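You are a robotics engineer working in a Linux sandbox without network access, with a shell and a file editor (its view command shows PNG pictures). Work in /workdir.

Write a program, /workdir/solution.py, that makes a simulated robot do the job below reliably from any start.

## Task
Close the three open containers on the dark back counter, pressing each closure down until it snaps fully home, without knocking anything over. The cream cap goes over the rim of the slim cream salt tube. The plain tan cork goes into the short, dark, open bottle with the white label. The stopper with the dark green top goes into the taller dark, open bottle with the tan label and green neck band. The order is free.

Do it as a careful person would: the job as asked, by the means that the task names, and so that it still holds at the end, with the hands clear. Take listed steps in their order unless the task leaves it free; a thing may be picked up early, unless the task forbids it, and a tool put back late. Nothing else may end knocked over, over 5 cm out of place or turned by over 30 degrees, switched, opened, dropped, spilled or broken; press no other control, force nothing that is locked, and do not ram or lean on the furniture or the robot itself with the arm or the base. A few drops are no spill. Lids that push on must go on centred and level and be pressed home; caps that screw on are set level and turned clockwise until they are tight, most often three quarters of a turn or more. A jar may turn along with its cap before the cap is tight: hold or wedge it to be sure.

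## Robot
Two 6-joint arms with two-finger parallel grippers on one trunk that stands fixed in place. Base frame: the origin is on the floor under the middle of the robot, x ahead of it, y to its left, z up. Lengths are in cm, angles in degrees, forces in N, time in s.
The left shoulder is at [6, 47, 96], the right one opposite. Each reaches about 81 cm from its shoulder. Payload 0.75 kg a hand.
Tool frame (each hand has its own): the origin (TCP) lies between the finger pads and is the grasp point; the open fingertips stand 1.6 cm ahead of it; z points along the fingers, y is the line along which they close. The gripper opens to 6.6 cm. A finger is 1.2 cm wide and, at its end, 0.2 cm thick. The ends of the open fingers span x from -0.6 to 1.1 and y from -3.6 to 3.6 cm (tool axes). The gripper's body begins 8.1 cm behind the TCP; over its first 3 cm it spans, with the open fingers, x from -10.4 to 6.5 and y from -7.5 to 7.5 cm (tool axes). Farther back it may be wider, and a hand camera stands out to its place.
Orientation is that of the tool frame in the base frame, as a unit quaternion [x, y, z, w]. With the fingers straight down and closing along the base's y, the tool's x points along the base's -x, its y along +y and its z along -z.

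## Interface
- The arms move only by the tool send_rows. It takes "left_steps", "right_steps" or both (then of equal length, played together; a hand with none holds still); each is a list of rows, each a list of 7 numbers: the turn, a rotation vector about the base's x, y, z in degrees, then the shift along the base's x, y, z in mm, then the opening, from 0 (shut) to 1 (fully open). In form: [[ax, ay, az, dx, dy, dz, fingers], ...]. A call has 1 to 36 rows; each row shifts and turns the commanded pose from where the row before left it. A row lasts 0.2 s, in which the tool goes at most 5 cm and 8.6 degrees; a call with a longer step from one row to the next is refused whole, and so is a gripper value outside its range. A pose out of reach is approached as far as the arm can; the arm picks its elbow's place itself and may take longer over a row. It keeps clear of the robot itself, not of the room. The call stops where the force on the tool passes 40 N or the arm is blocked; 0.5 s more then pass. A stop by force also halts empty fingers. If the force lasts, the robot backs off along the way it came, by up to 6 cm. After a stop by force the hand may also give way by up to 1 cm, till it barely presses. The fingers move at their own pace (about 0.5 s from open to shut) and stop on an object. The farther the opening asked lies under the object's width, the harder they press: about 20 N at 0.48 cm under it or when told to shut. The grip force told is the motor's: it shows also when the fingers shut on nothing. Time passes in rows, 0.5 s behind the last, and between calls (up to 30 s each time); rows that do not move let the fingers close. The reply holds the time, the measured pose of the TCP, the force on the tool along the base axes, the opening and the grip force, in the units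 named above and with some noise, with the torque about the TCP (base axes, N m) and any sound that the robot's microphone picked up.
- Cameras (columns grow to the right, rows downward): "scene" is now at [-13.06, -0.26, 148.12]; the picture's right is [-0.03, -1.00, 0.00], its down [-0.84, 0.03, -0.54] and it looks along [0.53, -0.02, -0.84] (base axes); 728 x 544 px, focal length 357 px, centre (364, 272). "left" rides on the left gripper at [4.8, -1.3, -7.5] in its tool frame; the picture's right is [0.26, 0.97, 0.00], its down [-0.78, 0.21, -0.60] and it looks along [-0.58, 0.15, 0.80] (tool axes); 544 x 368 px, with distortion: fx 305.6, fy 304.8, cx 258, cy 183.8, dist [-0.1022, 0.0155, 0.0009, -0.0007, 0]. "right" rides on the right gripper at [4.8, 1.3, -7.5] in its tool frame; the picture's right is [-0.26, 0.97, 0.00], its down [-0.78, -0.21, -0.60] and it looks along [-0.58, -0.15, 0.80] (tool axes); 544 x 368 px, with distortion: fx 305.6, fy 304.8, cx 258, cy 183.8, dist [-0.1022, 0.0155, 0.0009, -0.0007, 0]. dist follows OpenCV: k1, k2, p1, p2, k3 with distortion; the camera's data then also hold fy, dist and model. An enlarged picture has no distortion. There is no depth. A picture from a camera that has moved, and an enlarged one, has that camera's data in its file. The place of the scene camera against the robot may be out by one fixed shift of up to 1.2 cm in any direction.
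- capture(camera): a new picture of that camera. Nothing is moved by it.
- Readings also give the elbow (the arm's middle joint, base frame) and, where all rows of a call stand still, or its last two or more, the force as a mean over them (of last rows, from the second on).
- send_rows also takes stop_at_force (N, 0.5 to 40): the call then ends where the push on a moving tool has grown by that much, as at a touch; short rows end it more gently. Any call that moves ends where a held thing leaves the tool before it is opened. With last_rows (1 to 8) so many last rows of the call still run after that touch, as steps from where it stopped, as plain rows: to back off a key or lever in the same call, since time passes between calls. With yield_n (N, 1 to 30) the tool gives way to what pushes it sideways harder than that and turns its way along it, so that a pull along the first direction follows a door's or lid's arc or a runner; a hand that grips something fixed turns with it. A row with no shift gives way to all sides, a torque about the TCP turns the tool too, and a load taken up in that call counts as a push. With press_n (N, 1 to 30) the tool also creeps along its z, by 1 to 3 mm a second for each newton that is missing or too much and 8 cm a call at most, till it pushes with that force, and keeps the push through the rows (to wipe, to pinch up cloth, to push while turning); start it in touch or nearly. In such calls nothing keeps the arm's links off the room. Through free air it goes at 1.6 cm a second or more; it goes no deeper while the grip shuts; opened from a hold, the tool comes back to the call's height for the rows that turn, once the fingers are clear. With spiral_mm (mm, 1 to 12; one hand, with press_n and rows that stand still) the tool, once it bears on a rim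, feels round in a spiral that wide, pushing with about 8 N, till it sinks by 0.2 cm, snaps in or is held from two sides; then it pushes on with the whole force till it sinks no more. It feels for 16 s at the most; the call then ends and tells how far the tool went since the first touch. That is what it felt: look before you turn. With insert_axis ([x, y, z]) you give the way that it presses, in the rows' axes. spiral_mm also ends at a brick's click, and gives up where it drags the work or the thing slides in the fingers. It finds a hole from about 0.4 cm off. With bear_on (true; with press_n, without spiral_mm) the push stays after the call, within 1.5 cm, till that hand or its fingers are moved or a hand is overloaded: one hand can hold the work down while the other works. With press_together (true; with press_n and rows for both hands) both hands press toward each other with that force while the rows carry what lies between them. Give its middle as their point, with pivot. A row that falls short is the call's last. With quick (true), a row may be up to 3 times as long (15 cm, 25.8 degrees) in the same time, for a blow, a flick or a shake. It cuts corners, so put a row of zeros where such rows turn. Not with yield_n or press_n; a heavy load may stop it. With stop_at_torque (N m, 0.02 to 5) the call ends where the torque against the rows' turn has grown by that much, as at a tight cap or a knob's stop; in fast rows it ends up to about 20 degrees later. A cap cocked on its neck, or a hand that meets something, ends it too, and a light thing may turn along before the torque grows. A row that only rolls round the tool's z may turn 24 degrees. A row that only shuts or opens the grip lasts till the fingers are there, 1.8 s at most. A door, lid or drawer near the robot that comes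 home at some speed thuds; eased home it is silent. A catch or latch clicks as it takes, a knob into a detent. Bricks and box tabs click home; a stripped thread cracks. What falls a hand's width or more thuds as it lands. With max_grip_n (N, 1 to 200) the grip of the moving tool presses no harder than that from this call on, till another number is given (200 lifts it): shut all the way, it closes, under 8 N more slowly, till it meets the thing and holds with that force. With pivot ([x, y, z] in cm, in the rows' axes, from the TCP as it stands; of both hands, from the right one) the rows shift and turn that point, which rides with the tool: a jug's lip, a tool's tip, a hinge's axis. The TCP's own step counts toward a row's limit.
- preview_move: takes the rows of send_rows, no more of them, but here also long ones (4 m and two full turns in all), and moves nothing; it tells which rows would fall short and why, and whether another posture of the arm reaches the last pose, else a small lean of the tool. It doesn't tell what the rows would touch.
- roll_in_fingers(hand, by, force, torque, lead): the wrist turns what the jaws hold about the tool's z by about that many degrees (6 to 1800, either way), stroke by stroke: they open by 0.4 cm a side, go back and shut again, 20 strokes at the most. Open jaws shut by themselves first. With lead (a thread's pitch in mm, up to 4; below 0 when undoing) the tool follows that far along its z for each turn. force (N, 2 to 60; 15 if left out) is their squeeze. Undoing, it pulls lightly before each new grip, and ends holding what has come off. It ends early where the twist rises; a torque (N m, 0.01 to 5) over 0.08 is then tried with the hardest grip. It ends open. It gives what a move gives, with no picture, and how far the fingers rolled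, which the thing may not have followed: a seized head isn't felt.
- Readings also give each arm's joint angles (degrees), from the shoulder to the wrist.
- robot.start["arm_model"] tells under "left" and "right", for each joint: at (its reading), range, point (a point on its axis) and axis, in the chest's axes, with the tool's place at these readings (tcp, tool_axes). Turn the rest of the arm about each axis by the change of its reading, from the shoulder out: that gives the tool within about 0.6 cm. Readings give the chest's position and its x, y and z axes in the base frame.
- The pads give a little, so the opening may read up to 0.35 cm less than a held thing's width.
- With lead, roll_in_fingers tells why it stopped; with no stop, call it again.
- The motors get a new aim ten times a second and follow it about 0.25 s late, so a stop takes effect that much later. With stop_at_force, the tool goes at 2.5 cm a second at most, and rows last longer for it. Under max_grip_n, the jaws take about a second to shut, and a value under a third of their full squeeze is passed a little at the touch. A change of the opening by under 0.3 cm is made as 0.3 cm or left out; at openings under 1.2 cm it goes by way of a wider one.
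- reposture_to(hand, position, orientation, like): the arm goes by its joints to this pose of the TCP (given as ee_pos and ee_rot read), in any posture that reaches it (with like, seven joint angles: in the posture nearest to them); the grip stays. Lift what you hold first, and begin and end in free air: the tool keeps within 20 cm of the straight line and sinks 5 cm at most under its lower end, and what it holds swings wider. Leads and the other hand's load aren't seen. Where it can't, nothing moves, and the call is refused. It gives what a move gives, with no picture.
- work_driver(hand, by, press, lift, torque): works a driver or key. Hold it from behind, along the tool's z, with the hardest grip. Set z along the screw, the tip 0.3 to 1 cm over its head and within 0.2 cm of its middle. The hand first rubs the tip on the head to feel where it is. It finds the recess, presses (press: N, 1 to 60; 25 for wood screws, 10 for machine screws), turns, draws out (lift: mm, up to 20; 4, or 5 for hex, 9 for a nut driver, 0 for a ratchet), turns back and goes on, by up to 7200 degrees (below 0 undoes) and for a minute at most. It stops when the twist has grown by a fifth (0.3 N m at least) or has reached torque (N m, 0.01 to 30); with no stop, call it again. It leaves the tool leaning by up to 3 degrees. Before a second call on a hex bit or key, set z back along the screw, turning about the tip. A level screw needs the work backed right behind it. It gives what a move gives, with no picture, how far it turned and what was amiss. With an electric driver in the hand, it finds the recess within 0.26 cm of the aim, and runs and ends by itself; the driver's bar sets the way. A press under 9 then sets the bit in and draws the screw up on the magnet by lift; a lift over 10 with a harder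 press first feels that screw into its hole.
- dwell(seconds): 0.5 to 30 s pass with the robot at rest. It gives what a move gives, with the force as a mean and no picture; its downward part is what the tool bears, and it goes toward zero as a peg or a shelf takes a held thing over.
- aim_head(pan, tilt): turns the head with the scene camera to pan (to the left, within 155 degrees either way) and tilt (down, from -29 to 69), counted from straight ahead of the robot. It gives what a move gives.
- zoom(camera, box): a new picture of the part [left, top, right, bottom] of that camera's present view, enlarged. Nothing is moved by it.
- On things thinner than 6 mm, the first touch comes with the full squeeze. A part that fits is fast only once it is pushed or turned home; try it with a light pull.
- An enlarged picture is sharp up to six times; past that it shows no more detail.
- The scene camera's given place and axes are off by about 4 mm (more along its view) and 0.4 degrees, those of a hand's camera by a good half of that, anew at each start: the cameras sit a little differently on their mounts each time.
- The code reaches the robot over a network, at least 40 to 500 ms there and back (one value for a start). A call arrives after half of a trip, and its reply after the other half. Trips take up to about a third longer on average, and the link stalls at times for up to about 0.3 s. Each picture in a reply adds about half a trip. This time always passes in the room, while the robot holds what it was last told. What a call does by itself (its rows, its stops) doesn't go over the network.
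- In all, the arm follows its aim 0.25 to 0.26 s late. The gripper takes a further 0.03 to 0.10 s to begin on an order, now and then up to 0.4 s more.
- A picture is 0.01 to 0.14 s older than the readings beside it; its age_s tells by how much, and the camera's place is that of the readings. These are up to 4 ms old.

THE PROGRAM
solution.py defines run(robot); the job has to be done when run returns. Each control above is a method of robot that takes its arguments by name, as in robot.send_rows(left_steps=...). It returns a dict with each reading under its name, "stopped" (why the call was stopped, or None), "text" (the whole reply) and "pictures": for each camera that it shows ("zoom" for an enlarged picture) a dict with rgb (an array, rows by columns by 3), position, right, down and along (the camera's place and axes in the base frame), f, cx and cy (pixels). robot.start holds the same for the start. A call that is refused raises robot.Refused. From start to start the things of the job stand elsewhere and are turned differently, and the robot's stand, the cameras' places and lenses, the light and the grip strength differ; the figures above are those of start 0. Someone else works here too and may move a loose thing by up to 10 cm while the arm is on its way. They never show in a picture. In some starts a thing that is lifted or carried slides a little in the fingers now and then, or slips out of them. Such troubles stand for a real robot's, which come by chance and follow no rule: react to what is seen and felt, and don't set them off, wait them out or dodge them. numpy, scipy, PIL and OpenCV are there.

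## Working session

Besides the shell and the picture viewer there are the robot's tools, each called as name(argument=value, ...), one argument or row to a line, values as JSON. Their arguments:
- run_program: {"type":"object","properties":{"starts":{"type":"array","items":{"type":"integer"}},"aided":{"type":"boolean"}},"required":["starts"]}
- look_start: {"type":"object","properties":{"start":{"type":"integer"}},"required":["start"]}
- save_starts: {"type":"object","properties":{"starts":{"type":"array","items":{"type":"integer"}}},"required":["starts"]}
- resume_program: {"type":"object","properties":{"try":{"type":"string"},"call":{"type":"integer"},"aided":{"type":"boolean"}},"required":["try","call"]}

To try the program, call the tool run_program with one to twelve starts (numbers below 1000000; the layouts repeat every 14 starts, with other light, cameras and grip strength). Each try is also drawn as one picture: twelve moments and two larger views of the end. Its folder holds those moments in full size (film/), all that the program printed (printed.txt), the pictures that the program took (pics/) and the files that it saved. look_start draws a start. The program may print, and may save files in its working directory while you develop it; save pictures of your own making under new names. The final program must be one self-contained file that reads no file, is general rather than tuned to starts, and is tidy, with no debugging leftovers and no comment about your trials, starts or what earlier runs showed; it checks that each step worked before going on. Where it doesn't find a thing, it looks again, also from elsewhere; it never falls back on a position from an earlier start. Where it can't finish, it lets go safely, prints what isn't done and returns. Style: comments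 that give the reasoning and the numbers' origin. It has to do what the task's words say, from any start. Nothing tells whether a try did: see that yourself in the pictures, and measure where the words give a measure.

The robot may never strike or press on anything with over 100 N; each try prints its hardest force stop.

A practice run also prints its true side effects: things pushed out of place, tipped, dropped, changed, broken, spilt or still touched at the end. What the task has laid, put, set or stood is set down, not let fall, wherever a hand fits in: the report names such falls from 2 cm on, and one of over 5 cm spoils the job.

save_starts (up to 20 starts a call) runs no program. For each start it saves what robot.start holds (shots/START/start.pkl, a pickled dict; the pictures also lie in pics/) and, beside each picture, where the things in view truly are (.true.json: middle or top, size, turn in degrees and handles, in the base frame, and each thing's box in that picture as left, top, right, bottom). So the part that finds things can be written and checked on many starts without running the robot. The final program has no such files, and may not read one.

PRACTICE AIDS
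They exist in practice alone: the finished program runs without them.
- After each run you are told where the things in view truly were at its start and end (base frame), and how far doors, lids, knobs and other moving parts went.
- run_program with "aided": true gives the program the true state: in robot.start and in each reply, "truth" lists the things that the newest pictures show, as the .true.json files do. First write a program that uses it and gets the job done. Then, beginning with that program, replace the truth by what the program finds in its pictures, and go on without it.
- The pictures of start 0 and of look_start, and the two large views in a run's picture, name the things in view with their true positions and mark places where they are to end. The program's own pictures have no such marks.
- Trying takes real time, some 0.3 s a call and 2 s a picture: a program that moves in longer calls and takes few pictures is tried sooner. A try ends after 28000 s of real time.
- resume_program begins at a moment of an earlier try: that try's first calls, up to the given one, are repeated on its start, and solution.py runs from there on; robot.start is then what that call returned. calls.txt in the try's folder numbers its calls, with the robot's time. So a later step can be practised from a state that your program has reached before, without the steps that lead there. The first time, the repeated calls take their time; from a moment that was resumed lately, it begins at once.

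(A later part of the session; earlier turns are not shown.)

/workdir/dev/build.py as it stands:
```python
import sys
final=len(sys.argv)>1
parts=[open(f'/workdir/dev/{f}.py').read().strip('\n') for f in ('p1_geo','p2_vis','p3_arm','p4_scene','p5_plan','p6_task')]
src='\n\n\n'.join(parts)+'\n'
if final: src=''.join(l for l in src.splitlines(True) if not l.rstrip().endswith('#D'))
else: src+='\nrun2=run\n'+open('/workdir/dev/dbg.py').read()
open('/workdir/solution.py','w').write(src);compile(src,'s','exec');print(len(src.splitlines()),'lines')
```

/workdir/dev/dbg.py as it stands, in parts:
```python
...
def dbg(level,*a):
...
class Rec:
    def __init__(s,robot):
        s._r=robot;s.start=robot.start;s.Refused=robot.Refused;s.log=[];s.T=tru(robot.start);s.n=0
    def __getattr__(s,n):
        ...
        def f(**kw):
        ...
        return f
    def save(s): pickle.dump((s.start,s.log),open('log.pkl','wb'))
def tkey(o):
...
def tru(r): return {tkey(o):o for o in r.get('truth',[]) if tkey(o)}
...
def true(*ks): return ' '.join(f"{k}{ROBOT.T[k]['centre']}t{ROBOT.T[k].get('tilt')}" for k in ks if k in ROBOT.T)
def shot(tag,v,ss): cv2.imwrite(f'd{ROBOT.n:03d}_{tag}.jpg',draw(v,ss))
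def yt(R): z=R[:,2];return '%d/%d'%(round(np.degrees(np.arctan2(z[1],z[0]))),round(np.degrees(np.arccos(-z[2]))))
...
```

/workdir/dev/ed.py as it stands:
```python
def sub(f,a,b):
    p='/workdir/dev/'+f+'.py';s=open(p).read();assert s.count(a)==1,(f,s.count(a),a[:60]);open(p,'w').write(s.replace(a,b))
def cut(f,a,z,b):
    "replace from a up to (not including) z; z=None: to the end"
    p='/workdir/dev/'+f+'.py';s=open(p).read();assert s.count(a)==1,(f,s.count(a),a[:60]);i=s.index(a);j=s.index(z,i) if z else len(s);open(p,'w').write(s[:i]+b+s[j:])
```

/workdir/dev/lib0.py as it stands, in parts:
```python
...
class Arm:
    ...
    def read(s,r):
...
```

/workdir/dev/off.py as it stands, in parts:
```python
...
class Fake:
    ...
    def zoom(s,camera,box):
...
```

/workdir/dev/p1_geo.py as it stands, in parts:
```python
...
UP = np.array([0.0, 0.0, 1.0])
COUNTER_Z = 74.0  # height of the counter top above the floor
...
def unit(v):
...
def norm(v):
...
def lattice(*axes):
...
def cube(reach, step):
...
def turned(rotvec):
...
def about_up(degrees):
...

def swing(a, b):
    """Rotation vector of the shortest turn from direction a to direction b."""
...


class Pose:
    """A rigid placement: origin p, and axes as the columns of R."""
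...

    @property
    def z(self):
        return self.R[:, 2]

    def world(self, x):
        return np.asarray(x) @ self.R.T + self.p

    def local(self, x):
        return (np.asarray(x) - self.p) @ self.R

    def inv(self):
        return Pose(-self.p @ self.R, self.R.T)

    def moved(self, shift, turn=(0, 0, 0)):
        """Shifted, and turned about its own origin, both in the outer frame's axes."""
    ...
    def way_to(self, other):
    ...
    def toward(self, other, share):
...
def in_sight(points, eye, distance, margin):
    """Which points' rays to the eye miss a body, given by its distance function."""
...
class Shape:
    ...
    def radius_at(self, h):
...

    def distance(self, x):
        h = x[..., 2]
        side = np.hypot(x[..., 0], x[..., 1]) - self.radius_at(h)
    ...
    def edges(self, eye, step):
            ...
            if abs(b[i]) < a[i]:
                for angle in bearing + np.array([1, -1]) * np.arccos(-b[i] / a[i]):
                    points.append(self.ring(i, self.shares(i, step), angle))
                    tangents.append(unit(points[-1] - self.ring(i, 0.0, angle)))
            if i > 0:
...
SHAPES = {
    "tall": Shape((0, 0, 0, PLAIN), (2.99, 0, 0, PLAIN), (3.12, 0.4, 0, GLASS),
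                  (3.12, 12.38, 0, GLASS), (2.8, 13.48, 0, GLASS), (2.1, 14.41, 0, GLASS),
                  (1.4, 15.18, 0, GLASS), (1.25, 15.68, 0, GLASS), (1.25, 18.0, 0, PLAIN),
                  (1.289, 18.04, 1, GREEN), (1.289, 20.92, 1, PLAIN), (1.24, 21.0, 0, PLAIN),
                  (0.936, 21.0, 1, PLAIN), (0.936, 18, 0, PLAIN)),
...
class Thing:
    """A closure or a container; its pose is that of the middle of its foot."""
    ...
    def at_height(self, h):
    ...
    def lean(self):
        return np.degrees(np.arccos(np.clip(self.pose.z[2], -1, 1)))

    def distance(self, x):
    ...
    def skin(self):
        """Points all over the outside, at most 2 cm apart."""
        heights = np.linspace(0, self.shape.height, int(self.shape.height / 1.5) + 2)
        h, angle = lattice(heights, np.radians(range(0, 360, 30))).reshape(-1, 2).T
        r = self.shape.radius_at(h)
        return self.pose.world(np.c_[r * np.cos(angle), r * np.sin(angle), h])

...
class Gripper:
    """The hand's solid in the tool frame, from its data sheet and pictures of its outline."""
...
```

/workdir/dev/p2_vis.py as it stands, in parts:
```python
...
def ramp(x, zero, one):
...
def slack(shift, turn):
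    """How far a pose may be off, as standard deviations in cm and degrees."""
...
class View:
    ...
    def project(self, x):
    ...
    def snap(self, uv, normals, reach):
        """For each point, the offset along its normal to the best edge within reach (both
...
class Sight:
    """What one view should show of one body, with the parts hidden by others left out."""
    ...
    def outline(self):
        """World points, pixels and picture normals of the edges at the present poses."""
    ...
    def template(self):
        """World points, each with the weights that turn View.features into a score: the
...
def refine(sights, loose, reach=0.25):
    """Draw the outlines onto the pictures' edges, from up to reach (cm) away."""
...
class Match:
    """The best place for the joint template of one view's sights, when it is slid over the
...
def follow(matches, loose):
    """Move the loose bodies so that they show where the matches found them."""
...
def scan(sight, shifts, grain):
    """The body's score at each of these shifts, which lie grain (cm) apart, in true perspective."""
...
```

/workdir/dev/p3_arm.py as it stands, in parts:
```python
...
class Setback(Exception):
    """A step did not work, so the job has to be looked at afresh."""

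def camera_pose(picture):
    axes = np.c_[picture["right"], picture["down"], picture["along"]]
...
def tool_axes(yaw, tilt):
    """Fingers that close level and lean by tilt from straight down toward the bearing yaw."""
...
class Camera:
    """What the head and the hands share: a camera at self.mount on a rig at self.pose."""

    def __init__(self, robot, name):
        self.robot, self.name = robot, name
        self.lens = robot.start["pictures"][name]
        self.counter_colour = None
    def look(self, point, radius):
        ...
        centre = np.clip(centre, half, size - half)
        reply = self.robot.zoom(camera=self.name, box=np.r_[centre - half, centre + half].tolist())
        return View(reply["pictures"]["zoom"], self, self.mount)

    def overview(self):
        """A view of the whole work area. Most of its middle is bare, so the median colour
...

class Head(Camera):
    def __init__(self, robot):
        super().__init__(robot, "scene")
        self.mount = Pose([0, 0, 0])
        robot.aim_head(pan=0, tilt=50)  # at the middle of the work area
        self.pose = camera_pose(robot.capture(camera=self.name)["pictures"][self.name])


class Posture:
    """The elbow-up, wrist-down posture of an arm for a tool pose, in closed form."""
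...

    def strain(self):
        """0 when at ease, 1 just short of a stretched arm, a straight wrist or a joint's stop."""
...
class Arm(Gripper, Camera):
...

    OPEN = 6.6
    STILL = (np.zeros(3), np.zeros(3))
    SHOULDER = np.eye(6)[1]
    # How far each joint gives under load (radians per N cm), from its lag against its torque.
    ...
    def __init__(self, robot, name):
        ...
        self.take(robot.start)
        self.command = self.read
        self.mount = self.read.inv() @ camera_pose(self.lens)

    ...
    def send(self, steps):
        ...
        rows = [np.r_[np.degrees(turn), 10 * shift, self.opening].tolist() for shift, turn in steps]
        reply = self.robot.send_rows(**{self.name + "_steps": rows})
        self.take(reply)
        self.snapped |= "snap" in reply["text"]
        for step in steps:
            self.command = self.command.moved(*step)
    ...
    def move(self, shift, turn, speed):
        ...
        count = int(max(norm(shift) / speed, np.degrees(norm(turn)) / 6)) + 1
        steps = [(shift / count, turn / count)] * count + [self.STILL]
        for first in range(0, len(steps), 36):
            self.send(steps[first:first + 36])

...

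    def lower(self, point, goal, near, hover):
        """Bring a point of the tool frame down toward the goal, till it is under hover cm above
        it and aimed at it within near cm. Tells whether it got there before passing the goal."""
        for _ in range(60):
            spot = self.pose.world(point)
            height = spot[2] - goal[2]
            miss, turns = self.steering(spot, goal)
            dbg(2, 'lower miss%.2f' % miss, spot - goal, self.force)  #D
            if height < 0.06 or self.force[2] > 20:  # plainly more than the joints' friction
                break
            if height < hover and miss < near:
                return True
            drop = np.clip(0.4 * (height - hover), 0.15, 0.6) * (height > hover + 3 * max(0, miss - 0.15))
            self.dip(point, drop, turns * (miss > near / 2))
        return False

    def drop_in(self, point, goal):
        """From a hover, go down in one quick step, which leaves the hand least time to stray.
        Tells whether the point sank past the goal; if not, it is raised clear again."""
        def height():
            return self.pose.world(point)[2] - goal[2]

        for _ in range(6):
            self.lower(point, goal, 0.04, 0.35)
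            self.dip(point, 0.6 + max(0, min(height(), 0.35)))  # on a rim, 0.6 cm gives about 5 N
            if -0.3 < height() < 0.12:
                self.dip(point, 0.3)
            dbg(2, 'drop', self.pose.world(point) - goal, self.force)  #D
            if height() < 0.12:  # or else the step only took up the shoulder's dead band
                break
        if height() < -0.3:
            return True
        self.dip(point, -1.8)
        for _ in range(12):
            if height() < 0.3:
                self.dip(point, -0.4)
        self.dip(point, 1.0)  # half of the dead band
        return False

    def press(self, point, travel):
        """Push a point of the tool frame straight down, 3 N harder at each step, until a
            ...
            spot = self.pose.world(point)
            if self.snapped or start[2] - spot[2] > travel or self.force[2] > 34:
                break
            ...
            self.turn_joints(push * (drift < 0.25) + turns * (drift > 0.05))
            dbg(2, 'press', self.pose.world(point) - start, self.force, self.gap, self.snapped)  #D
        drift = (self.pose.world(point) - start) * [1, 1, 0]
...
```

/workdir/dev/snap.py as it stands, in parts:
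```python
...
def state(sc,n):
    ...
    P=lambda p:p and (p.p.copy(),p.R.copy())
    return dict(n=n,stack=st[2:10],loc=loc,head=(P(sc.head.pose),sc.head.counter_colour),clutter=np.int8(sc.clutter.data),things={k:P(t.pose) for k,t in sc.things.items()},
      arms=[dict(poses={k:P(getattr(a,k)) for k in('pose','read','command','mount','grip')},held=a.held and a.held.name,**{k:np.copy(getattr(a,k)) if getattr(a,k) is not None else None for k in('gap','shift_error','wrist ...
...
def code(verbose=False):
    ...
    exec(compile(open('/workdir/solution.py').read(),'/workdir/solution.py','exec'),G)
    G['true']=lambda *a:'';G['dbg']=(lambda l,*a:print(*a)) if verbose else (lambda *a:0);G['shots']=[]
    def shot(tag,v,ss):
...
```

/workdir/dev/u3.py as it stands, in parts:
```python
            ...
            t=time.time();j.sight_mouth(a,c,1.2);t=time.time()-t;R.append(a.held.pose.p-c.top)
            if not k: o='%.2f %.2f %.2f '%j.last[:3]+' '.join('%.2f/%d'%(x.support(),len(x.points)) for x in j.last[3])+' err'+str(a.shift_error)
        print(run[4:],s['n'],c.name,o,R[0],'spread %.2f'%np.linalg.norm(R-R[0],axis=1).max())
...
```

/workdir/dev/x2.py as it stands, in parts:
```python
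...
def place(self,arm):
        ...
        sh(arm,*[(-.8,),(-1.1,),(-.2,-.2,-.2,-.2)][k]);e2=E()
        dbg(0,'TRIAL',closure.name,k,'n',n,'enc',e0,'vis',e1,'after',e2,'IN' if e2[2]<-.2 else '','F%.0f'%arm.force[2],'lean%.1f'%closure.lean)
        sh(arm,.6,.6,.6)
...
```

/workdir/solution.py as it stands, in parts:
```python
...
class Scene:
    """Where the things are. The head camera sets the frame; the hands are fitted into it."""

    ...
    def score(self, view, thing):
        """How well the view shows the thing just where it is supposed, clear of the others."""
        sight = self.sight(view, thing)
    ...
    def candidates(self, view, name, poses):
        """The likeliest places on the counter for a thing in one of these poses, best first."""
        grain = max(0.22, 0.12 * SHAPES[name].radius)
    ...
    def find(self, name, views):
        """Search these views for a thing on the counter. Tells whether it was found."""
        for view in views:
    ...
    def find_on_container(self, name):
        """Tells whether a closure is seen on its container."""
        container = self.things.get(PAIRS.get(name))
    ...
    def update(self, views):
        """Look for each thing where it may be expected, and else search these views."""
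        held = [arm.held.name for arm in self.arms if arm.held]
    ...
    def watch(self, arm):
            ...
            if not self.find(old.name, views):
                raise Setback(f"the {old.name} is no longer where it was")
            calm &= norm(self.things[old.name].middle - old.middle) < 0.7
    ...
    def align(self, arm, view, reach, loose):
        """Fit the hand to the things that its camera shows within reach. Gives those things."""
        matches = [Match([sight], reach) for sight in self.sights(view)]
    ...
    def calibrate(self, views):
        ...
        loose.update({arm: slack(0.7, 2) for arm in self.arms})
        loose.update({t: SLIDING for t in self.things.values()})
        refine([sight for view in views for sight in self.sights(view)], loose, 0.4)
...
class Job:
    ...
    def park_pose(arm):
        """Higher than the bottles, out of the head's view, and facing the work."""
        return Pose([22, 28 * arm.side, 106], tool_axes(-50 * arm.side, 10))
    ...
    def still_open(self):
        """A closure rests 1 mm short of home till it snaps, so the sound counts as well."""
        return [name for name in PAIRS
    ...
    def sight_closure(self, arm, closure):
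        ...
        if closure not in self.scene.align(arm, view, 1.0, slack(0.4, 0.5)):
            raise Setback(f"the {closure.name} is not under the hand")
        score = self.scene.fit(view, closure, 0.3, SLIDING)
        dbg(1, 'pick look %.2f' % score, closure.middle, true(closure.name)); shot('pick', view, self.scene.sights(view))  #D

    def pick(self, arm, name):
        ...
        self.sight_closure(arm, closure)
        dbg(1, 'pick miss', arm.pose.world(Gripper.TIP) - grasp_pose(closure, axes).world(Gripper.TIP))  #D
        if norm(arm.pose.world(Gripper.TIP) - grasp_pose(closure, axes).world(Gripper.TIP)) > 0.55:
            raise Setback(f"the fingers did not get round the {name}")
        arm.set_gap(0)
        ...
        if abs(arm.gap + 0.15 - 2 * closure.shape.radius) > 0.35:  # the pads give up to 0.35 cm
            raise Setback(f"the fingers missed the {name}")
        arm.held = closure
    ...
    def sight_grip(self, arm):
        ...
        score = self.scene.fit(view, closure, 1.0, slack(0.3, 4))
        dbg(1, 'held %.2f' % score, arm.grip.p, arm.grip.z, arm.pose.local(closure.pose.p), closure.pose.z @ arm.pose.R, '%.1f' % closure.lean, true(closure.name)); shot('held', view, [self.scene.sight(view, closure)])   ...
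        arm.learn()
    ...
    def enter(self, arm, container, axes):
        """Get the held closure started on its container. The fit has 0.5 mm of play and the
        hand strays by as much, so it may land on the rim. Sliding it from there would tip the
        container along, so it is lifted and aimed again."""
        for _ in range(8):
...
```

```bash
cd /workdir/dev; python3 - <<'E'
from ed import *
sub('p1_geo','''def swing(a, b):''','''def angle(a, b):
    """Between two unit vectors, in degrees."""
    return np.degrees(np.arccos(np.clip(np.dot(a, b), -1, 1)))


def swing(a, b):''')
sub('p1_geo',"return np.degrees(np.arccos(np.clip(self.pose.z[2], -1, 1)))","return angle(self.pose.z, UP)")
sub('p1_geo','''                for angle in bearing + np.array([1, -1]) * np.arccos(-b[i] / a[i]):
                    points.append(self.ring(i, self.shares(i, step), angle))
                    tangents.append(unit(points[-1] - self.ring(i, 0.0, angle)))''','''                for side in bearing + np.array([1, -1]) * np.arccos(-b[i] / a[i]):
                    points.append(self.ring(i, self.shares(i, step), side))
                    tangents.append(unit(points[-1] - self.ring(i, 0.0, side)))''')
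sub('p1_geo','''        h, angle = lattice(heights, np.radians(range(0, 360, 30))).reshape(-1, 2).T
        r = self.shape.radius_at(h)
        return self.pose.world(np.c_[r * np.cos(angle), r * np.sin(angle), h])''','''        h, angles = lattice(heights, np.radians(range(0, 360, 30))).reshape(-1, 2).T
        r = self.shape.radius_at(h)
        return self.pose.world(np.c_[r * np.cos(angles), r * np.sin(angles), h])''')

sub('p3_arm','''def camera_pose(''','''class Link:
    """The robot's controls, with refusals as setbacks and an ear for a snap in any reply."""

    def __init__(self, robot):
        self.robot, self.start = robot, robot.start
        self.snapped = False

    def call(self, control, **arguments):
        try:
            reply = getattr(self.robot, control)(**arguments)
        except self.robot.Refused as refusal:
            raise Setback(f"{control} was refused: {refusal}") from None
        self.snapped |= "snap" in reply["text"]
        return reply


def camera_pose(''')
sub('p3_arm','''    def __init__(self, robot, name):
        self.robot, self.name = robot, name
        self.lens = robot.start["pictures"][name]''','''    def __init__(self, link, name):
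        self.link, self.name = link, name
        self.lens = link.start["pictures"][name]''')
sub('p3_arm','''        reply = self.robot.zoom(camera=self.name, box=np.r_[centre - half, centre + half].tolist())
''','''        box = np.r_[centre - half, centre + half].tolist()
        reply = self.link.call("zoom", camera=self.name, box=box)
''')
cut('p3_arm','class Head(','class Posture','''class Head(Camera):
    def __init__(self, link):
        super().__init__(link, "scene")
        self.mount = Pose([0, 0, 0])
        link.call("aim_head", pan=0, tilt=50)  # at the middle of the work area
        self.pose = camera_pose(link.call("capture", camera=self.name)["pictures"][self.name])


''')
cut('p3_arm','    def strain(','    def distance(self, x):\n        """From the two','''    @property
    def spin(self):
        """The last joint's angle in degrees; its stops are at 175 either way."""
        return np.degrees(np.arctan2(*self.axes[4] @ self.tool.R[:, :2]))

    def strain(self):
        """0 when at ease, 1 just short of a stretched arm, a straight wrist or a joint's stop."""
        _, _, side, fore, hinge, z = self.axes
        roll, pitch = angle(side, hinge), angle(fore, z)
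        return max(ramp(self.reach, 52, 59), ramp(roll, 30, 140), ramp(abs(self.spin), 110, 165),
                   ramp(pitch, 35, 14), ramp(pitch, 105, 122))

''')
cut('p3_arm','''    def __init__(self, robot, name):
        Camera''','        self.command = self.read\n        self.mount','''    def __init__(self, link, name):
        Camera.__init__(self, link, name)
        self.side = 1 if name == "left" else -1
        self.shoulder = np.add(link.start["arm_model"][name]["point"][1],
                               link.start["chest position"])
        self.shift_error, self.wrist_error = np.zeros(3), np.zeros(3)
        self.opening = 1.0
        self.drag = self.FRICTION  # the upward force that is read while the hand sinks freely
        self.held = self.grip = None  # the thing in the fingers and its pose in the tool frame
        self.take(link.start)
''')
sub('p3_arm','    OPEN = 6.6\n','    OPEN = 6.6\n    FRICTION = 15.0  # about the most that the joints add to the force reading\n')
sub('p3_arm','''        reply = self.robot.send_rows(**{self.name + "_steps": rows})
        self.take(reply)
        self.snapped |= "snap" in reply["text"]
''','''        reply = self.link.call("send_rows", **{self.name + "_steps": rows})
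        self.take(reply)
''')
sub('p3_arm','''        steps = [(shift / count, turn / count)] * count + [self.STILL]
''','''        steps = [(shift / count, turn / count)] * count + [self.STILL]
        self.drag = self.FRICTION
''')
cut('p3_arm','    def lower(','        self.dip(point, -1.8)','''    def lower(self, point, goal, near, hover):
        """Bring a point of the tool frame down toward the goal, till it is under hover cm above
        it and aimed at it within near cm. Gives False if it meets something on the way."""
        for _ in range(50):
            spot, force = self.pose.world(point), self.force[2]
            height = spot[2] - goal[2]
            miss, turns = self.steering(spot, goal)
            dbg(2, 'lower miss%.2f' % miss, spot - goal, self.force)  #D
            if force > self.drag + 8:  # twice the reading's scatter
                dbg(0, 'BLOCKED %.1f' % height)  #D
                self.drag = min(self.drag + 3, self.FRICTION)  # in case it was friction after all
                return False
            if height < 0.06 or (height < hover and miss < near):
                break
            on_course = height > hover + 3 * max(0, miss - 0.15)
            drop = np.clip(0.4 * (height - hover), 0.15, 0.6) * on_course
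            self.dip(point, drop, turns * (miss > near / 2))
            if self.pose.world(point)[2] < spot[2] - 0.1:
                self.drag = np.clip(max(force, self.force[2]), 3, self.FRICTION)
        return True

    def drop_in(self, point, goal):
        """From a hover, go down in one quick step, which leaves the hand least time to stray.
        Tells whether the point sank past the goal; if not, it is raised clear again."""
        def height():
            return self.pose.world(point)[2] - goal[2]

        for _ in range(6):
            if not self.lower(point, goal, 0.04, 0.35):
                break
            self.dip(point, 0.6 + max(0, min(height(), 0.35)))  # on a rim, 0.6 cm gives about 5 N
            if -0.3 < height() < 0.12:
                self.dip(point, 0.3)
            dbg(2, 'drop', self.pose.world(point) - goal, self.force)  #D
            if height() < 0.12:  # or else the step only took up the shoulder's dead band
                break
        if height() < -0.3:
            return True
        clear = max(height(), 0) + 0.3
''')
sub('p3_arm','            if height() < 0.3:\n','            if height() < clear:\n')
sub('p3_arm','''            if self.snapped or start[2] - spot[2] > travel or self.force[2] > 34:''','''            if self.link.snapped or start[2] - spot[2] > travel or self.force[2] > 34:''')
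sub('p3_arm','self.gap, self.snapped)','self.gap, self.link.snapped)')
E
cat > p4_scene.py <<'E'
# --------------------------------------------------------------- the scene

PAIRS = {"cork": "short", "stopper": "tall", "cap": "tube"}
HOME = 1.6  # how far a closure's foot lies under the rim when it is home
STARTED = 0.25  # and how far at least when it is past the rim, allowing for the fit's error
# Match scores: a thing in clear view gives 0.45 to 0.9, the bare counter 0.1.
SEEN = 0.25  # enough where the thing is expected
FOUND = 0.4  # enough as the best of a search over the whole counter


def standing(name):
    return [Pose(UP * COUNTER_Z)]


def resting(name):
    """The ways a thing can rest on the counter over the origin. A closure may have fallen
    on its head or on its side, which is tried every 30 degrees."""
    shape, poses = SHAPES[name], standing(name)
    if name in PAIRS:
        poses.append(Pose(UP * (COUNTER_Z + shape.height), turned([np.pi, 0, 0])))
        for yaw in range(0, 360, 30):
            axes = about_up(yaw) @ turned([0, np.pi / 2, 0])
            middle = UP * (COUNTER_Z + shape.radius)
            poses.append(Pose(middle - axes[:, 2] * shape.height / 2, axes))
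    return poses


def play(thing):
    """How a thing that rests on the counter can be off."""
    return slack([1, 1, 0.05], [3, 3, 20]) if 45 < thing.lean < 135 else slack([1, 1, 0], 0)


class Scene:
    """Where the things are. The head camera sets the frame; the hands are fitted into it."""

    def __init__(self, link):
        self.head = Head(link)
        self.arms = [Arm(link, "left"), Arm(link, "right")]
        self.cameras = [self.head] + self.arms
        self.things = {}
        self.clutter = KDTree(np.zeros((0, 3)))
        self.spots = {}  # where each closure first stood: bare counter, fit to put one down on
        self.mishaps = []  # tool poses at which a step failed

    def missing(self):
        return [name for name in SHAPES if name not in self.things]

    def depth(self, name):
        """How far a closure's foot lies under its container's rim; -inf if it is elsewhere."""
        closure, container = self.things.get(name), self.things.get(PAIRS.get(name))
        if closure and container and norm(closure.pose.p - container.top) < 2.5:
            return container.top[2] - closure.pose.p[2]
        return -np.inf

    def sight(self, view, thing):
        others = [t for t in self.things.values() if t.name != thing.name]
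        return Sight(view, thing, others + self.arms)

    def sights(self, view):
        """Of the things that are not held and show well enough."""
        held = [arm.held for arm in self.arms]
        sights = [self.sight(view, t) for t in self.things.values() if t not in held]
        return [s for s in sights if s.share > 0.3]

    def score(self, view, thing):
        """How well the view shows the thing just where it is supposed, clear of the others."""
        sight = self.sight(view, thing)
        if sight.share < 0.3 or any(b.distance(thing.middle) < 0.5 for b in sight.blockers):
            return 0.0
        return Match([sight], 0).score * sight.share ** 0.3

    def fit(self, view, thing, reach, loose):
        """Move the thing to where the view shows it, if that is within reach."""
        match = Match([self.sight(view, thing)], reach)
        if match.score > 0.6 * SEEN:
            follow([match], {thing: loose})
            refine([self.sight(view, thing)], {thing: loose})

    def candidates(self, view, name, poses):
        """The likeliest places on the counter for a thing in one of these poses, best first."""
        grain = max(0.22, 0.12 * SHAPES[name].radius)
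        # A thing's looks change with its place, so each 14 cm tile has its own template.
        steps, found = np.arange(-7.2, 7.2, grain), []
        shifts = lattice(steps, steps, [0]).reshape(-1, 3)
        for tile in lattice((27, 41, 55), range(-35, 36, 14), [0]).reshape(-1, 3):
            for pose in poses:
                sight = Sight(view, Thing(name, pose.moved(tile)))
                if sight.share > 0.5:
                    scores = scan(sight, shifts, grain)
                    for _ in range(3):
                        best = shifts[scores.argmax()]
                        found.append((scores.max(), Thing(name, sight.body.pose.moved(best))))
                        scores[norm(shifts - best) < 6 * grain] = 0
        apart = []
        for _, thing in sorted(found, key=lambda f: -f[0]):
            if len(apart) < 12 and all(norm(thing.middle - t.middle) > 6 * grain for t in apart):
                apart.append(thing)
        return sorted(apart, key=lambda thing: -self.score(view, thing))

    def inspect(self, camera, guess, poses=()):
        """Fit a thing in a close view, as guessed and in these poses at that place. Keeps
        the best fit, and tells whether it was good enough for that."""
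        view = camera.look(guess.middle, 0.55 * guess.shape.height + 2)
        place = guess.middle * [1, 1, 0]
        things = [Thing(guess.name, p) for p in [guess.pose] + [p.moved(place) for p in poses]]
        for thing in things:
            self.fit(view, thing, 1, play(thing))
        scores = [self.score(view, thing) for thing in things]
        best = things[np.argmax(scores)]
        dbg(1, 'inspect', guess.name, camera.name, '%.2f' % max(scores), np.array(scores) if len(poses) > 1 else '', best.middle, '%.0f' % best.lean, true(guess.name)); len(poses) > 1 and shot('insp', view, [self.sight(view, best)])  #D
        if max(scores) > FOUND:
            self.things[guess.name] = best
            if guess.name in PAIRS:
                self.spots.setdefault(guess.name, place + UP * COUNTER_Z)
        return max(scores) > FOUND

    def find(self, name, views, ways=resting):
        """Search these views for a thing on the counter. Tells whether it was found."""
        return any(self.inspect(view.rig, guess, ways(name))
                   for view in views for guess in self.candidates(view, name, ways(name))[:3])

    def find_on_container(self, name):
        """Tells whether a closure is seen on its container."""
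        container = self.things.get(PAIRS.get(name))
        if not container:
            return False
        closure = Thing(name, Pose(container.top - UP * HOME))
        view = self.head.look(closure.top, 4)
        sight = Sight(view, closure, self.arms, above=0 if name == "cap" else HOME)
        follow([Match([sight], 1.5)], {closure: slack([0.06, 0.06, 1], 0)})
        refine([sight], {closure: slack([0.02, 0.02, 1], 0.5)})
        dbg(1, 'on', name, '%.2f %.2f' % (Match([sight], 0).score, sight.support()), container.top - closure.pose.p, true(name, PAIRS[name])); shot('on', view, [sight])  #D
        # The bare tube is half a likeness of its cap, but bears out only a third of its outline.
        if Match([sight], 0).score < FOUND or sight.support() < 0.6:
            return False
        self.things[name] = closure
        return self.depth(name) > -0.6

    def update(self, views):
        """Look for each thing where it may be expected, and else search these views."""
        held = [arm.held.name for arm in self.arms if arm.held]
        for name in SHAPES:
            if name in held:
                continue
            old = self.things.pop(name, None)
            at_rest = old and old.skin()[:, 2].min() < COUNTER_Z + 0.5
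            if not (at_rest and self.inspect(self.head, old) or self.find_on_container(name)
                    or self.find(name, views)):
                self.things.pop(name, None)

    def doubted(self, arm, views):
        """Refit the hand. Gives the things that the head or the hand should see but doesn't."""
        seen = self.align(arm, views[1], 1.5, slack(0.4, 1.5))
        verdicts = {s.body: s.body in seen for s in self.sights(views[1]) if s.share > 0.7}
        for sight in self.sights(views[0]):
            world = sight.outline()[0]
            # The arms' solids are rough, so what shows within 2 cm of them may be hidden.
            clear = np.all([in_sight(world, self.head.pose.p, a.distance, 2) for a in self.arms], 0)
            if Match([sight], 0.3).score > SEEN:
                verdicts[sight.body] = True
            elif sight.share * clear.mean() > 0.5:
                verdicts[sight.body] = False
        return [t for t, there in verdicts.items() if not there and self.depth(t.name) < -1]

    def watch(self, arm):
        """Tells whether all is still where it was; what has been moved is found again."""
        views = [self.head.overview(), arm.overview()]
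        calm = True
        for old in self.doubted(arm, views):
            dbg(1, 'doubt', old.name); [shot('doubt' + v.rig.name, v, self.sights(v)) for v in views]  #D
            riders = [self.things[name] for name in PAIRS
                      if PAIRS[name] == old.name and self.depth(name) > STARTED]
            if not self.find(old.name, views):
                raise Setback(f"the {old.name} is no longer where it was")
            shift = self.things[old.name].middle - old.middle
            for rider in riders:
                rider.pose = rider.pose.moved(shift)
            calm &= norm(shift) < 0.7
        return calm

    def align(self, arm, view, reach, loose):
        """Fit the hand to the things that its camera shows within reach. Gives those things."""
        matches = [Match([sight], reach) for sight in self.sights(view)]
        dbg(1, 'align', arm.name, ['%s %.2f' % (m.sights[0].body.name, m.score) for m in matches if m.sights])  #D
        matches = [m for m in matches if m.score > SEEN]
        seen = [m.sights[0].body for m in matches]
        follow(matches, {arm: loose})
        refine([self.sight(view, thing) for thing in seen], {arm: loose})
        arm.carry()
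        arm.learn()
        dbg(2, arm.shift_error, np.degrees(arm.wrist_error))  #D
        return seen

E
sed -n '/    def calibrate/,$p' bak17/p4_scene.py | sed 's/{t: SLIDING for/{t: play(t) for/' >> p4_scene.py
cat > p5_plan.py <<'E'
# ---------------------------------------------------------------- planning

BARRED = 100.0  # the cost of a pose that cannot be taken
STAND_OFF = 6.0  # routes end this far above their goal; the hand may sag by 2 cm of it
HIGH = 104.0  # a TCP this high carries a closure over every bottle
BEARINGS = range(-180, 180, 12)
# The hand leans at most this far either way, with 2.5 cm between its body and the counter.
LEAN_BACK, LEAN_FORTH = -34, 44
# How far under its top a closure is pinched: as low as leaves the fingers clear of the
# bottle's rim or of the counter, so that it can slide a little and still be held.
PINCH = {"cork": 0.8, "stopper": 0.9, "cap": 0.95}
PUSHER = np.array([0.7, 0, 1.6])  # the lowest corner of the shut fingertips on a leaning hand


def grasp_pose(closure, axes):
    """The fingers' ends reach just past the point that they pinch."""
    point = closure.at_height(closure.shape.height - PINCH[closure.name])
    return Pose(point + 0.25 * axes[:, 2] - axes @ Gripper.TIP, axes)


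def push_pose(closure, axes):
    return Pose(closure.top - axes @ PUSHER, axes)


def upright_pose(grip, axes, foot):
    """The tool pose, near these axes, that stands the held closure upright on the point foot."""
    axes = turned(swing(axes @ grip.z, UP)) @ axes
    return Pose(foot - axes @ grip.p, axes)


def stand_off(pose):
    """Back along the fingers, which keeps the goal in the hand camera's picture."""
    return pose.moved(STAND_OFF * pose.z / min(pose.z[2], -0.5))


def righting(grip):
    """The least lean at which a closure in this grip can be put down, and the hand's tilt."""
    return min((angle(tool_axes(0, tilt) @ grip.z, UP), tilt)
               for tilt in range(LEAN_BACK, LEAN_FORTH + 1, 3))


def wide_gap(closure):
    return 2 * closure.shape.radius + 2.4


def cheapest(options):
    return min(options, key=lambda option: option[0], default=(BARRED, None))


class Planner:
    """Weighs poses and routes of one arm, at work on the named closure, against the scene as
    it was last seen. The methods named best_ give a cost and a tool pose."""

    def __init__(self, scene, arm, name=None):
        self.scene, self.arm = scene, arm
        self.other, = (a for a in scene.arms if a is not arm)
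        self.closure, self.container = scene.things.get(name), scene.things.get(PAIRS.get(name))
        self.others = [t for t in scene.things.values() if t not in (self.closure, arm.held)]
        self.solid = np.vstack([t.skin() for t in self.others] + [self.other.pose.p])
        self.gap = wide_gap(self.closure) if self.closure else arm.gap

    def posture(self, pose):
        return Posture(self.arm.shoulder, pose)

    def risk(self, pose, room=3.0):
        """Grows as the arm is strained, or has less than that much room (cm) about it."""
        posture, corners = self.posture(pose), pose.world(Gripper.CORNERS)
        strain = posture.strain()
        if strain >= 1:
            return BARRED
        free = min(Gripper(pose, self.gap).distance(self.solid).min(),
                   posture.distance(self.solid).min(), self.other.distance(corners).min() - 2,
                   corners[1:, 2].min() - COUNTER_Z)
        if self.arm.held and room > 3:
            free = min(free, norm(self.solid - pose.world(self.arm.grip.p)).min() - 1.5)
        # The clutter's hull is a generous guess, so it bars only a pose that is deep in it.
        # Handles stand out of it by 3 cm.
        crowding = ramp(self.scene.clutter.query(corners, distance_upper_bound=8)[0], 8, 0) ** 2
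        return (strain ** 2 + 3 * ramp(free, room, 0.5) ** 2 + crowding.max() + 5 * crowding.mean()
                + BARRED * (free < 0.5 or crowding.mean() > 0.5))

    def blindness(self, pose, thing, point):
        """The shares of a ring round the point that the hand's and the head's camera miss."""
        angles = np.radians(range(0, 360, 45))
        ring = point + 1.5 * np.c_[np.cos(angles), np.sin(angles), 0 * angles]
        others = [t for t in self.others if t is not thing and t.distance(ring).min() < 15]
        hand = [Gripper(pose, 2 * self.closure.shape.radius), self.posture(pose)]
        shares = []
        for eye, bodies in ((pose @ self.arm.mount).p, others), (self.scene.head.pose.p, hand + others):
            seen = ring
            for body in bodies:
                seen = seen[in_sight(seen, eye, body.distance, 0.2)]
            shares.append(1 - len(seen) / len(ring))
        return shares

    def stand_cost(self, pose):
        """Glare, shade and friction depend on the bearing, so one that has failed is shunned."""
        again = sum(ramp(np.degrees(norm(pose.way_to(m)[1])), 50, 15)
                    for m in self.scene.mishaps if norm(m.p - pose.p) < 10)
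        return max(self.risk(pose), self.risk(stand_off(pose))) + again

    def pick_cost(self, pose):
        cost = self.stand_cost(pose)
        if cost < BARRED:
            cost += 2 * self.blindness(pose, self.closure, self.closure.middle)[0]
        return cost + self.turning(self.arm.pose, pose)

    def place_cost(self, pose):
        cost, mouth = self.stand_cost(pose), self.container.top
        if cost < BARRED:
            hand, head = self.blindness(pose, self.container, mouth)
            # Two views from alike directions tell little about the distance along them.
            rays = unit([(pose @ self.arm.mount).p, self.scene.head.pose.p] - mouth)
            cost += 2 * hand ** 2 + 2 * head ** 2 + 0.7 * ramp(angle(*rays), 45, 10)
        return cost

    def turning(self, start, end):
        return abs(self.posture(start).spin - self.posture(end).spin) / 300

    def best_pick(self):
        """A standing closure stays upright, so it has to be placed at the tilt at which it is
        taken, but at any bearing. About 20 degrees shows the hand's camera most of the mouth."""
        options = []
        for tilt in (10, 20, 30, 40) if self.closure.lean < 20 else ():
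            picks = [grasp_pose(self.closure, tool_axes(yaw, tilt)) for yaw in BEARINGS]
            places = [pose.moved(self.container.top - self.closure.pose.p) for pose in picks]
            costs, spins = np.transpose([(self.place_cost(p), self.posture(p).spin) for p in places])
            for pose in picks:
                then = min(costs + abs(spins - self.posture(pose).spin) / 300)
                options.append((self.pick_cost(pose) + then + ((tilt - 22) / 25) ** 2, pose))
        return cheapest(options)

    def best_recovery(self):
        """For a closure that has fallen over or lies badly: the grasp across its axis that
        lets it be put down most nearly upright."""
        axis, options = self.closure.pose.z, []
        along = np.degrees(np.arctan2(axis[1], axis[0]))
        for yaw in BEARINGS if abs(axis[2]) > 0.7 else (along, along + 180):
            for tilt in np.linspace(LEAN_BACK, LEAN_FORTH, 9):
                pose = grasp_pose(self.closure, tool_axes(yaw, tilt))
                lean = righting(pose.inv() @ self.closure.pose)[0]
                options.append((self.pick_cost(pose) + lean / 8, pose))
        return cheapest(options)

    def best_rest(self):
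        """For putting the held closure down on the counter, with room to take it again."""
        grip, options = self.arm.grip, []
        tilt = righting(grip)[1]
        for spot, yaw in itertools.product(self.scene.spots.values(), BEARINGS):
            pose = Pose([0, 0, 0], tool_axes(yaw, tilt))
            there = Thing(self.closure.name, pose @ grip)
            pose.p = spot - np.r_[there.middle[:2], there.skin()[:, 2].min()]
            options.append((self.stand_cost(pose) + self.turning(self.arm.pose, pose)
                            + 5 * ramp(norm(self.solid - spot).min(), 9, 2) ** 2, pose))
        return cheapest(options)

    def best_place(self):
        """For putting the held closure on its container."""
        grip, mouth = self.arm.grip, self.container.top
        axes = tool_axes(0, righting(grip)[1])
        poses = [upright_pose(grip, about_up(yaw) @ axes, mouth) for yaw in BEARINGS]
        return cheapest((self.place_cost(p) + self.turning(self.arm.pose, p), p) for p in poses)

    def best_push(self):
        """For pressing on a closure with the fingertips, as steeply as may be."""
        poses = [push_pose(self.closure, tool_axes(yaw, tilt))
                 for tilt in (8, 20, 35) for yaw in BEARINGS]
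        return cheapest((self.pick_cost(p) + 3 * (1 + p.z[2]), p) for p in poses)

    def leg_cost(self, start, end):
        shift, turn = start.way_to(end)
        length = norm(shift) + 10 * norm(turn)  # the hand's corners lie 10 cm off its axis
        count = int(length / 3) + 1
        total = 0.0
        for share in (np.arange(count) + 1) / count:
            total += 0.2 + self.risk(start.moved(share * shift, share * turn), 5)
            if total > BARRED:
                return 100 * BARRED * min(length, 1)
        return total * length / count

    def crossing(self, a, b):
        """The poses from a to b; the long way round if the short one meets the wrist's stop."""
        short = a.toward(b, 0.5)
        long = short.moved(0, np.pi * UP)
        spin = (self.posture(a).spin + self.posture(b).spin) / 2
        if abs(self.posture(short).spin - spin) < abs(self.posture(long).spin - spin):
            return [a, b]
        return [a, long, b]

    def route(self, goal, floor=0):
        """The cost and the poses of the best way up, across (above floor if possible) and
        down. Far out, the arm reaches high only if it also draws back."""
        start, ends = self.arm.pose, []
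        for end in (start, goal):
            back = unit((self.arm.shoulder - end.p) * [1, 1, 0])
            tops = [end.moved(rise * UP) for rise in range(5, 31, 5)]
            tops += [end.moved(rise * (UP + 0.4 * back)) for rise in range(10, 31, 5)]
            ends.append([(self.leg_cost(end, top) + 3 * max(0, floor - top.p[2]), top)
                         for top in [end] + [top for top in tops if top.p[2] < HIGH + 8]])
        best = np.inf, None
        for (up, a), (down, b) in sorted(itertools.product(*ends), key=lambda e: e[0][0] + e[1][0]):
            if up + down < best[0]:
                poses = self.crossing(a, b)
                cost = up + down + sum(self.leg_cost(*leg) for leg in itertools.pairwise(poses))
                best = cheapest([best, (cost, [start, *poses, goal])])
        dbg(1, 'route %.1f' % best[0], *[p.p.round(0) for p in best[1]])  #D
        return best[0] / 100, best[1]
E
cat > p6_task.py <<'E'
# ----------------------------------------------------------------- the job

class Job:
    def __init__(self, robot):
        self.link = Link(robot)
        self.scene = Scene(self.link)
        self.things = self.scene.things
        self.snapped = set()
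        ROBOT.scene = self.scene  #D

    def attempt(self, step, *arguments):
        """Take a step, and tell whether it worked."""
        try:
            step(*arguments)
        except Setback as setback:
            print(f"Setback: {setback}")
            dbg(0, 'SETBACK', setback)  #D
            self.scene.mishaps += [arm.pose for arm in self.scene.arms]
            return False
        return True

    def still_open(self):
        """A closure rests 1 mm short of home till it snaps, so the sound counts as well."""
        return [name for name in PAIRS
                if name not in self.snapped or self.scene.depth(name) < HOME - 0.3]

    # Looking round

    @staticmethod
    def park_pose(arm):
        """Higher than the bottles, out of the head's view, and facing the work."""
        return Pose([22, 28 * arm.side, HIGH + 2], tool_axes(-50 * arm.side, 10))

    def begin(self):
        scene = self.scene
        for arm in scene.arms:
            arm.go(self.park_pose(arm))
        views = [camera.overview() for camera in scene.cameras]
        for name in SHAPES:
            scene.find(name, views[:1], standing)
        scene.calibrate(views)
        scene.map_clutter(views[0])
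        if scene.missing():
            self.survey()

    def survey(self):
        """Draw both hands back and see where everything is."""
        scene = self.scene
        for arm in scene.arms:
            self.park(arm)
        views = [camera.overview() for camera in scene.cameras]
        scene.update(views)
        scene.map_clutter(views[0])
        for arm in scene.arms:
            self.attempt(self.search, arm)
            self.park(arm)

    def search(self, arm):
        """Look for what is missing from over the counter, behind what hides it from the head:
        across it, toward its back, and out to this arm's side."""
        for x, y, yaw in (38, 14, -90), (30, 8, 0), (34, 2, 90):
            planner = Planner(self.scene, arm)
            pose = Pose([x, y * arm.side, HIGH], tool_axes(yaw * arm.side, 0))
            if self.scene.missing() and planner.risk(pose) < 1.5:
                dbg(0, 'SEARCH', arm.name, self.scene.missing())  #D
                self.travel(planner, pose)
                views = [arm.overview()]
                for name in self.scene.missing():
                    self.scene.find(name, views)

    # Getting about

    def travel(self, planner, goal):
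        """Go to the goal, looking round every 12 cm or 45 degrees. Stops and gives False if
        something has been moved."""
        cost, poses = planner.route(goal)
        if cost >= BARRED:
            raise Setback(f"the {planner.arm.name} hand has no clear way")
        for start, end in itertools.pairwise(poses):
            shift, turn = start.way_to(end)
            count = int(np.ceil(max(norm(shift) / 12, np.degrees(norm(turn)) / 45) - 0.01))
            for k in range(count):
                planner.arm.go(start.toward(end, (k + 1) / count))
                if not self.scene.watch(planner.arm):
                    return False
        return True

    def approach(self, arm, name, best):
        """Stand off from the pose that the Planner method best picks, and give that pose."""
        for _ in range(5):
            planner = Planner(self.scene, arm, name)
            cost, goal = best(planner)
            dbg(0, best.__name__[5:].upper(), name, arm.name, '%.2f' % cost, goal and yt(goal.R))  #D
            if cost >= BARRED:
                raise Setback(f"the {arm.name} hand has no room to work on the {name}")
            if self.travel(planner, stand_off(goal)):
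                return goal
        raise Setback("things keep being moved")

    def rise(self, arm):
        """Go straight up, clear of whatever the fingers are at."""
        if not arm.held and arm.opening == 0 and arm.gap > 0.5:
            arm.set_gap(min(arm.gap + 2, arm.OPEN))
        tip = arm.pose.world(Gripper.TIP)
        free = [t.distance(tip) for t in self.things.values() if t is not arm.held]
        if min(free + [tip[2] - COUNTER_Z]) < 5:
            arm.move(STAND_OFF * UP, np.zeros(3), 1.0)

    def park(self, arm):
        """The way is not watched, so it goes high over anything that may have been moved."""
        if norm(arm.pose.p - self.park_pose(arm).p) > 4:
            self.rise(arm)
            for pose in Planner(self.scene, arm).route(self.park_pose(arm), HIGH)[1][1:]:
                arm.go(pose)
            if not arm.held:
                arm.set_gap(arm.OPEN)

    # Taking a closure up and putting it down

    def sight_closure(self, arm, closure):
        view = arm.look(closure.middle, 5)
        seen = self.scene.align(arm, view, 1.0, slack(0.4, 0.5))
        if closure not in seen:
            raise Setback(f"the {closure.name} is not under the hand")
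        self.scene.fit(view, closure, 0.3, play(closure))
        dbg(1, 'pick look', closure.middle, closure.pose.z, true(closure.name)); shot('pick', view, self.scene.sights(view))  #D

    def pick(self, arm, name, best):
        axes = self.approach(arm, name, best).R
        closure = self.things[name]

        def aim():
            return grasp_pose(closure, axes).world(Gripper.TIP)

        arm.set_gap(wide_gap(closure))
        self.sight_closure(arm, closure)
        arm.go(arm.above(grasp_pose(closure, axes), 2.5), 1.0)
        self.sight_closure(arm, closure)
        for hover in (1.4, 0.12, 0.12, 0.12):
            free = arm.lower(Gripper.TIP, aim(), 0.15, hover)
            self.sight_closure(arm, closure)
            miss = norm(arm.pose.world(Gripper.TIP) - aim())
            if miss < 0.3 or not free:
                break
        dbg(1, 'pick miss', arm.pose.world(Gripper.TIP) - aim())  #D
        if miss > 0.55:  # half a finger's width
            raise Setback(f"the fingers did not get round the {name}")
        arm.set_gap(0)
        dbg(1, 'gap', arm.gap)  #D
        if abs(arm.gap + 0.15 - 2 * closure.shape.radius) > 0.35:  # the pads give up to 0.35 cm
            self.let_go(arm, closure)
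            raise Setback(f"the fingers missed the {name}")
        arm.held = closure
        arm.learn()
        arm.grip.p[1] = 0  # the jaws centre it
        self.rise(arm)
        self.sight_grip(arm)

    def sight_grip(self, arm):
        """See how the closure sits in the fingers, where it may have slid."""
        closure = arm.held
        view = arm.look(closure.middle, 3.5)
        self.scene.fit(view, closure, 1.2, slack(0.3, 4))
        support = self.scene.sight(view, closure).support()
        dbg(1, 'held %.2f' % support, arm.grip.p, arm.grip.z, arm.pose.local(closure.pose.p), closure.pose.z @ arm.pose.R, '%.1f' % closure.lean, true(closure.name)); shot('held', view, [self.scene.sight(view, closure)])  #D
        arm.learn()
        if support < 0.6:
            raise Setback(f"the {closure.name} sits badly in the fingers")

    def let_go(self, arm, closure):
        """On the counter, a closure may then settle any way up, so it has to be found anew."""
        arm.held = None
        if self.scene.depth(closure.name) < STARTED:
            del self.things[closure.name]
        arm.set_gap(wide_gap(closure))

    def put_down(self, arm):
        """Lower the held closure till the counter bears it; the aim is 1 cm under it."""
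        closure = arm.held
        goal = self.approach(arm, closure.name, Planner.best_rest)
        arm.go(arm.above(goal, 2.5), 1.0)
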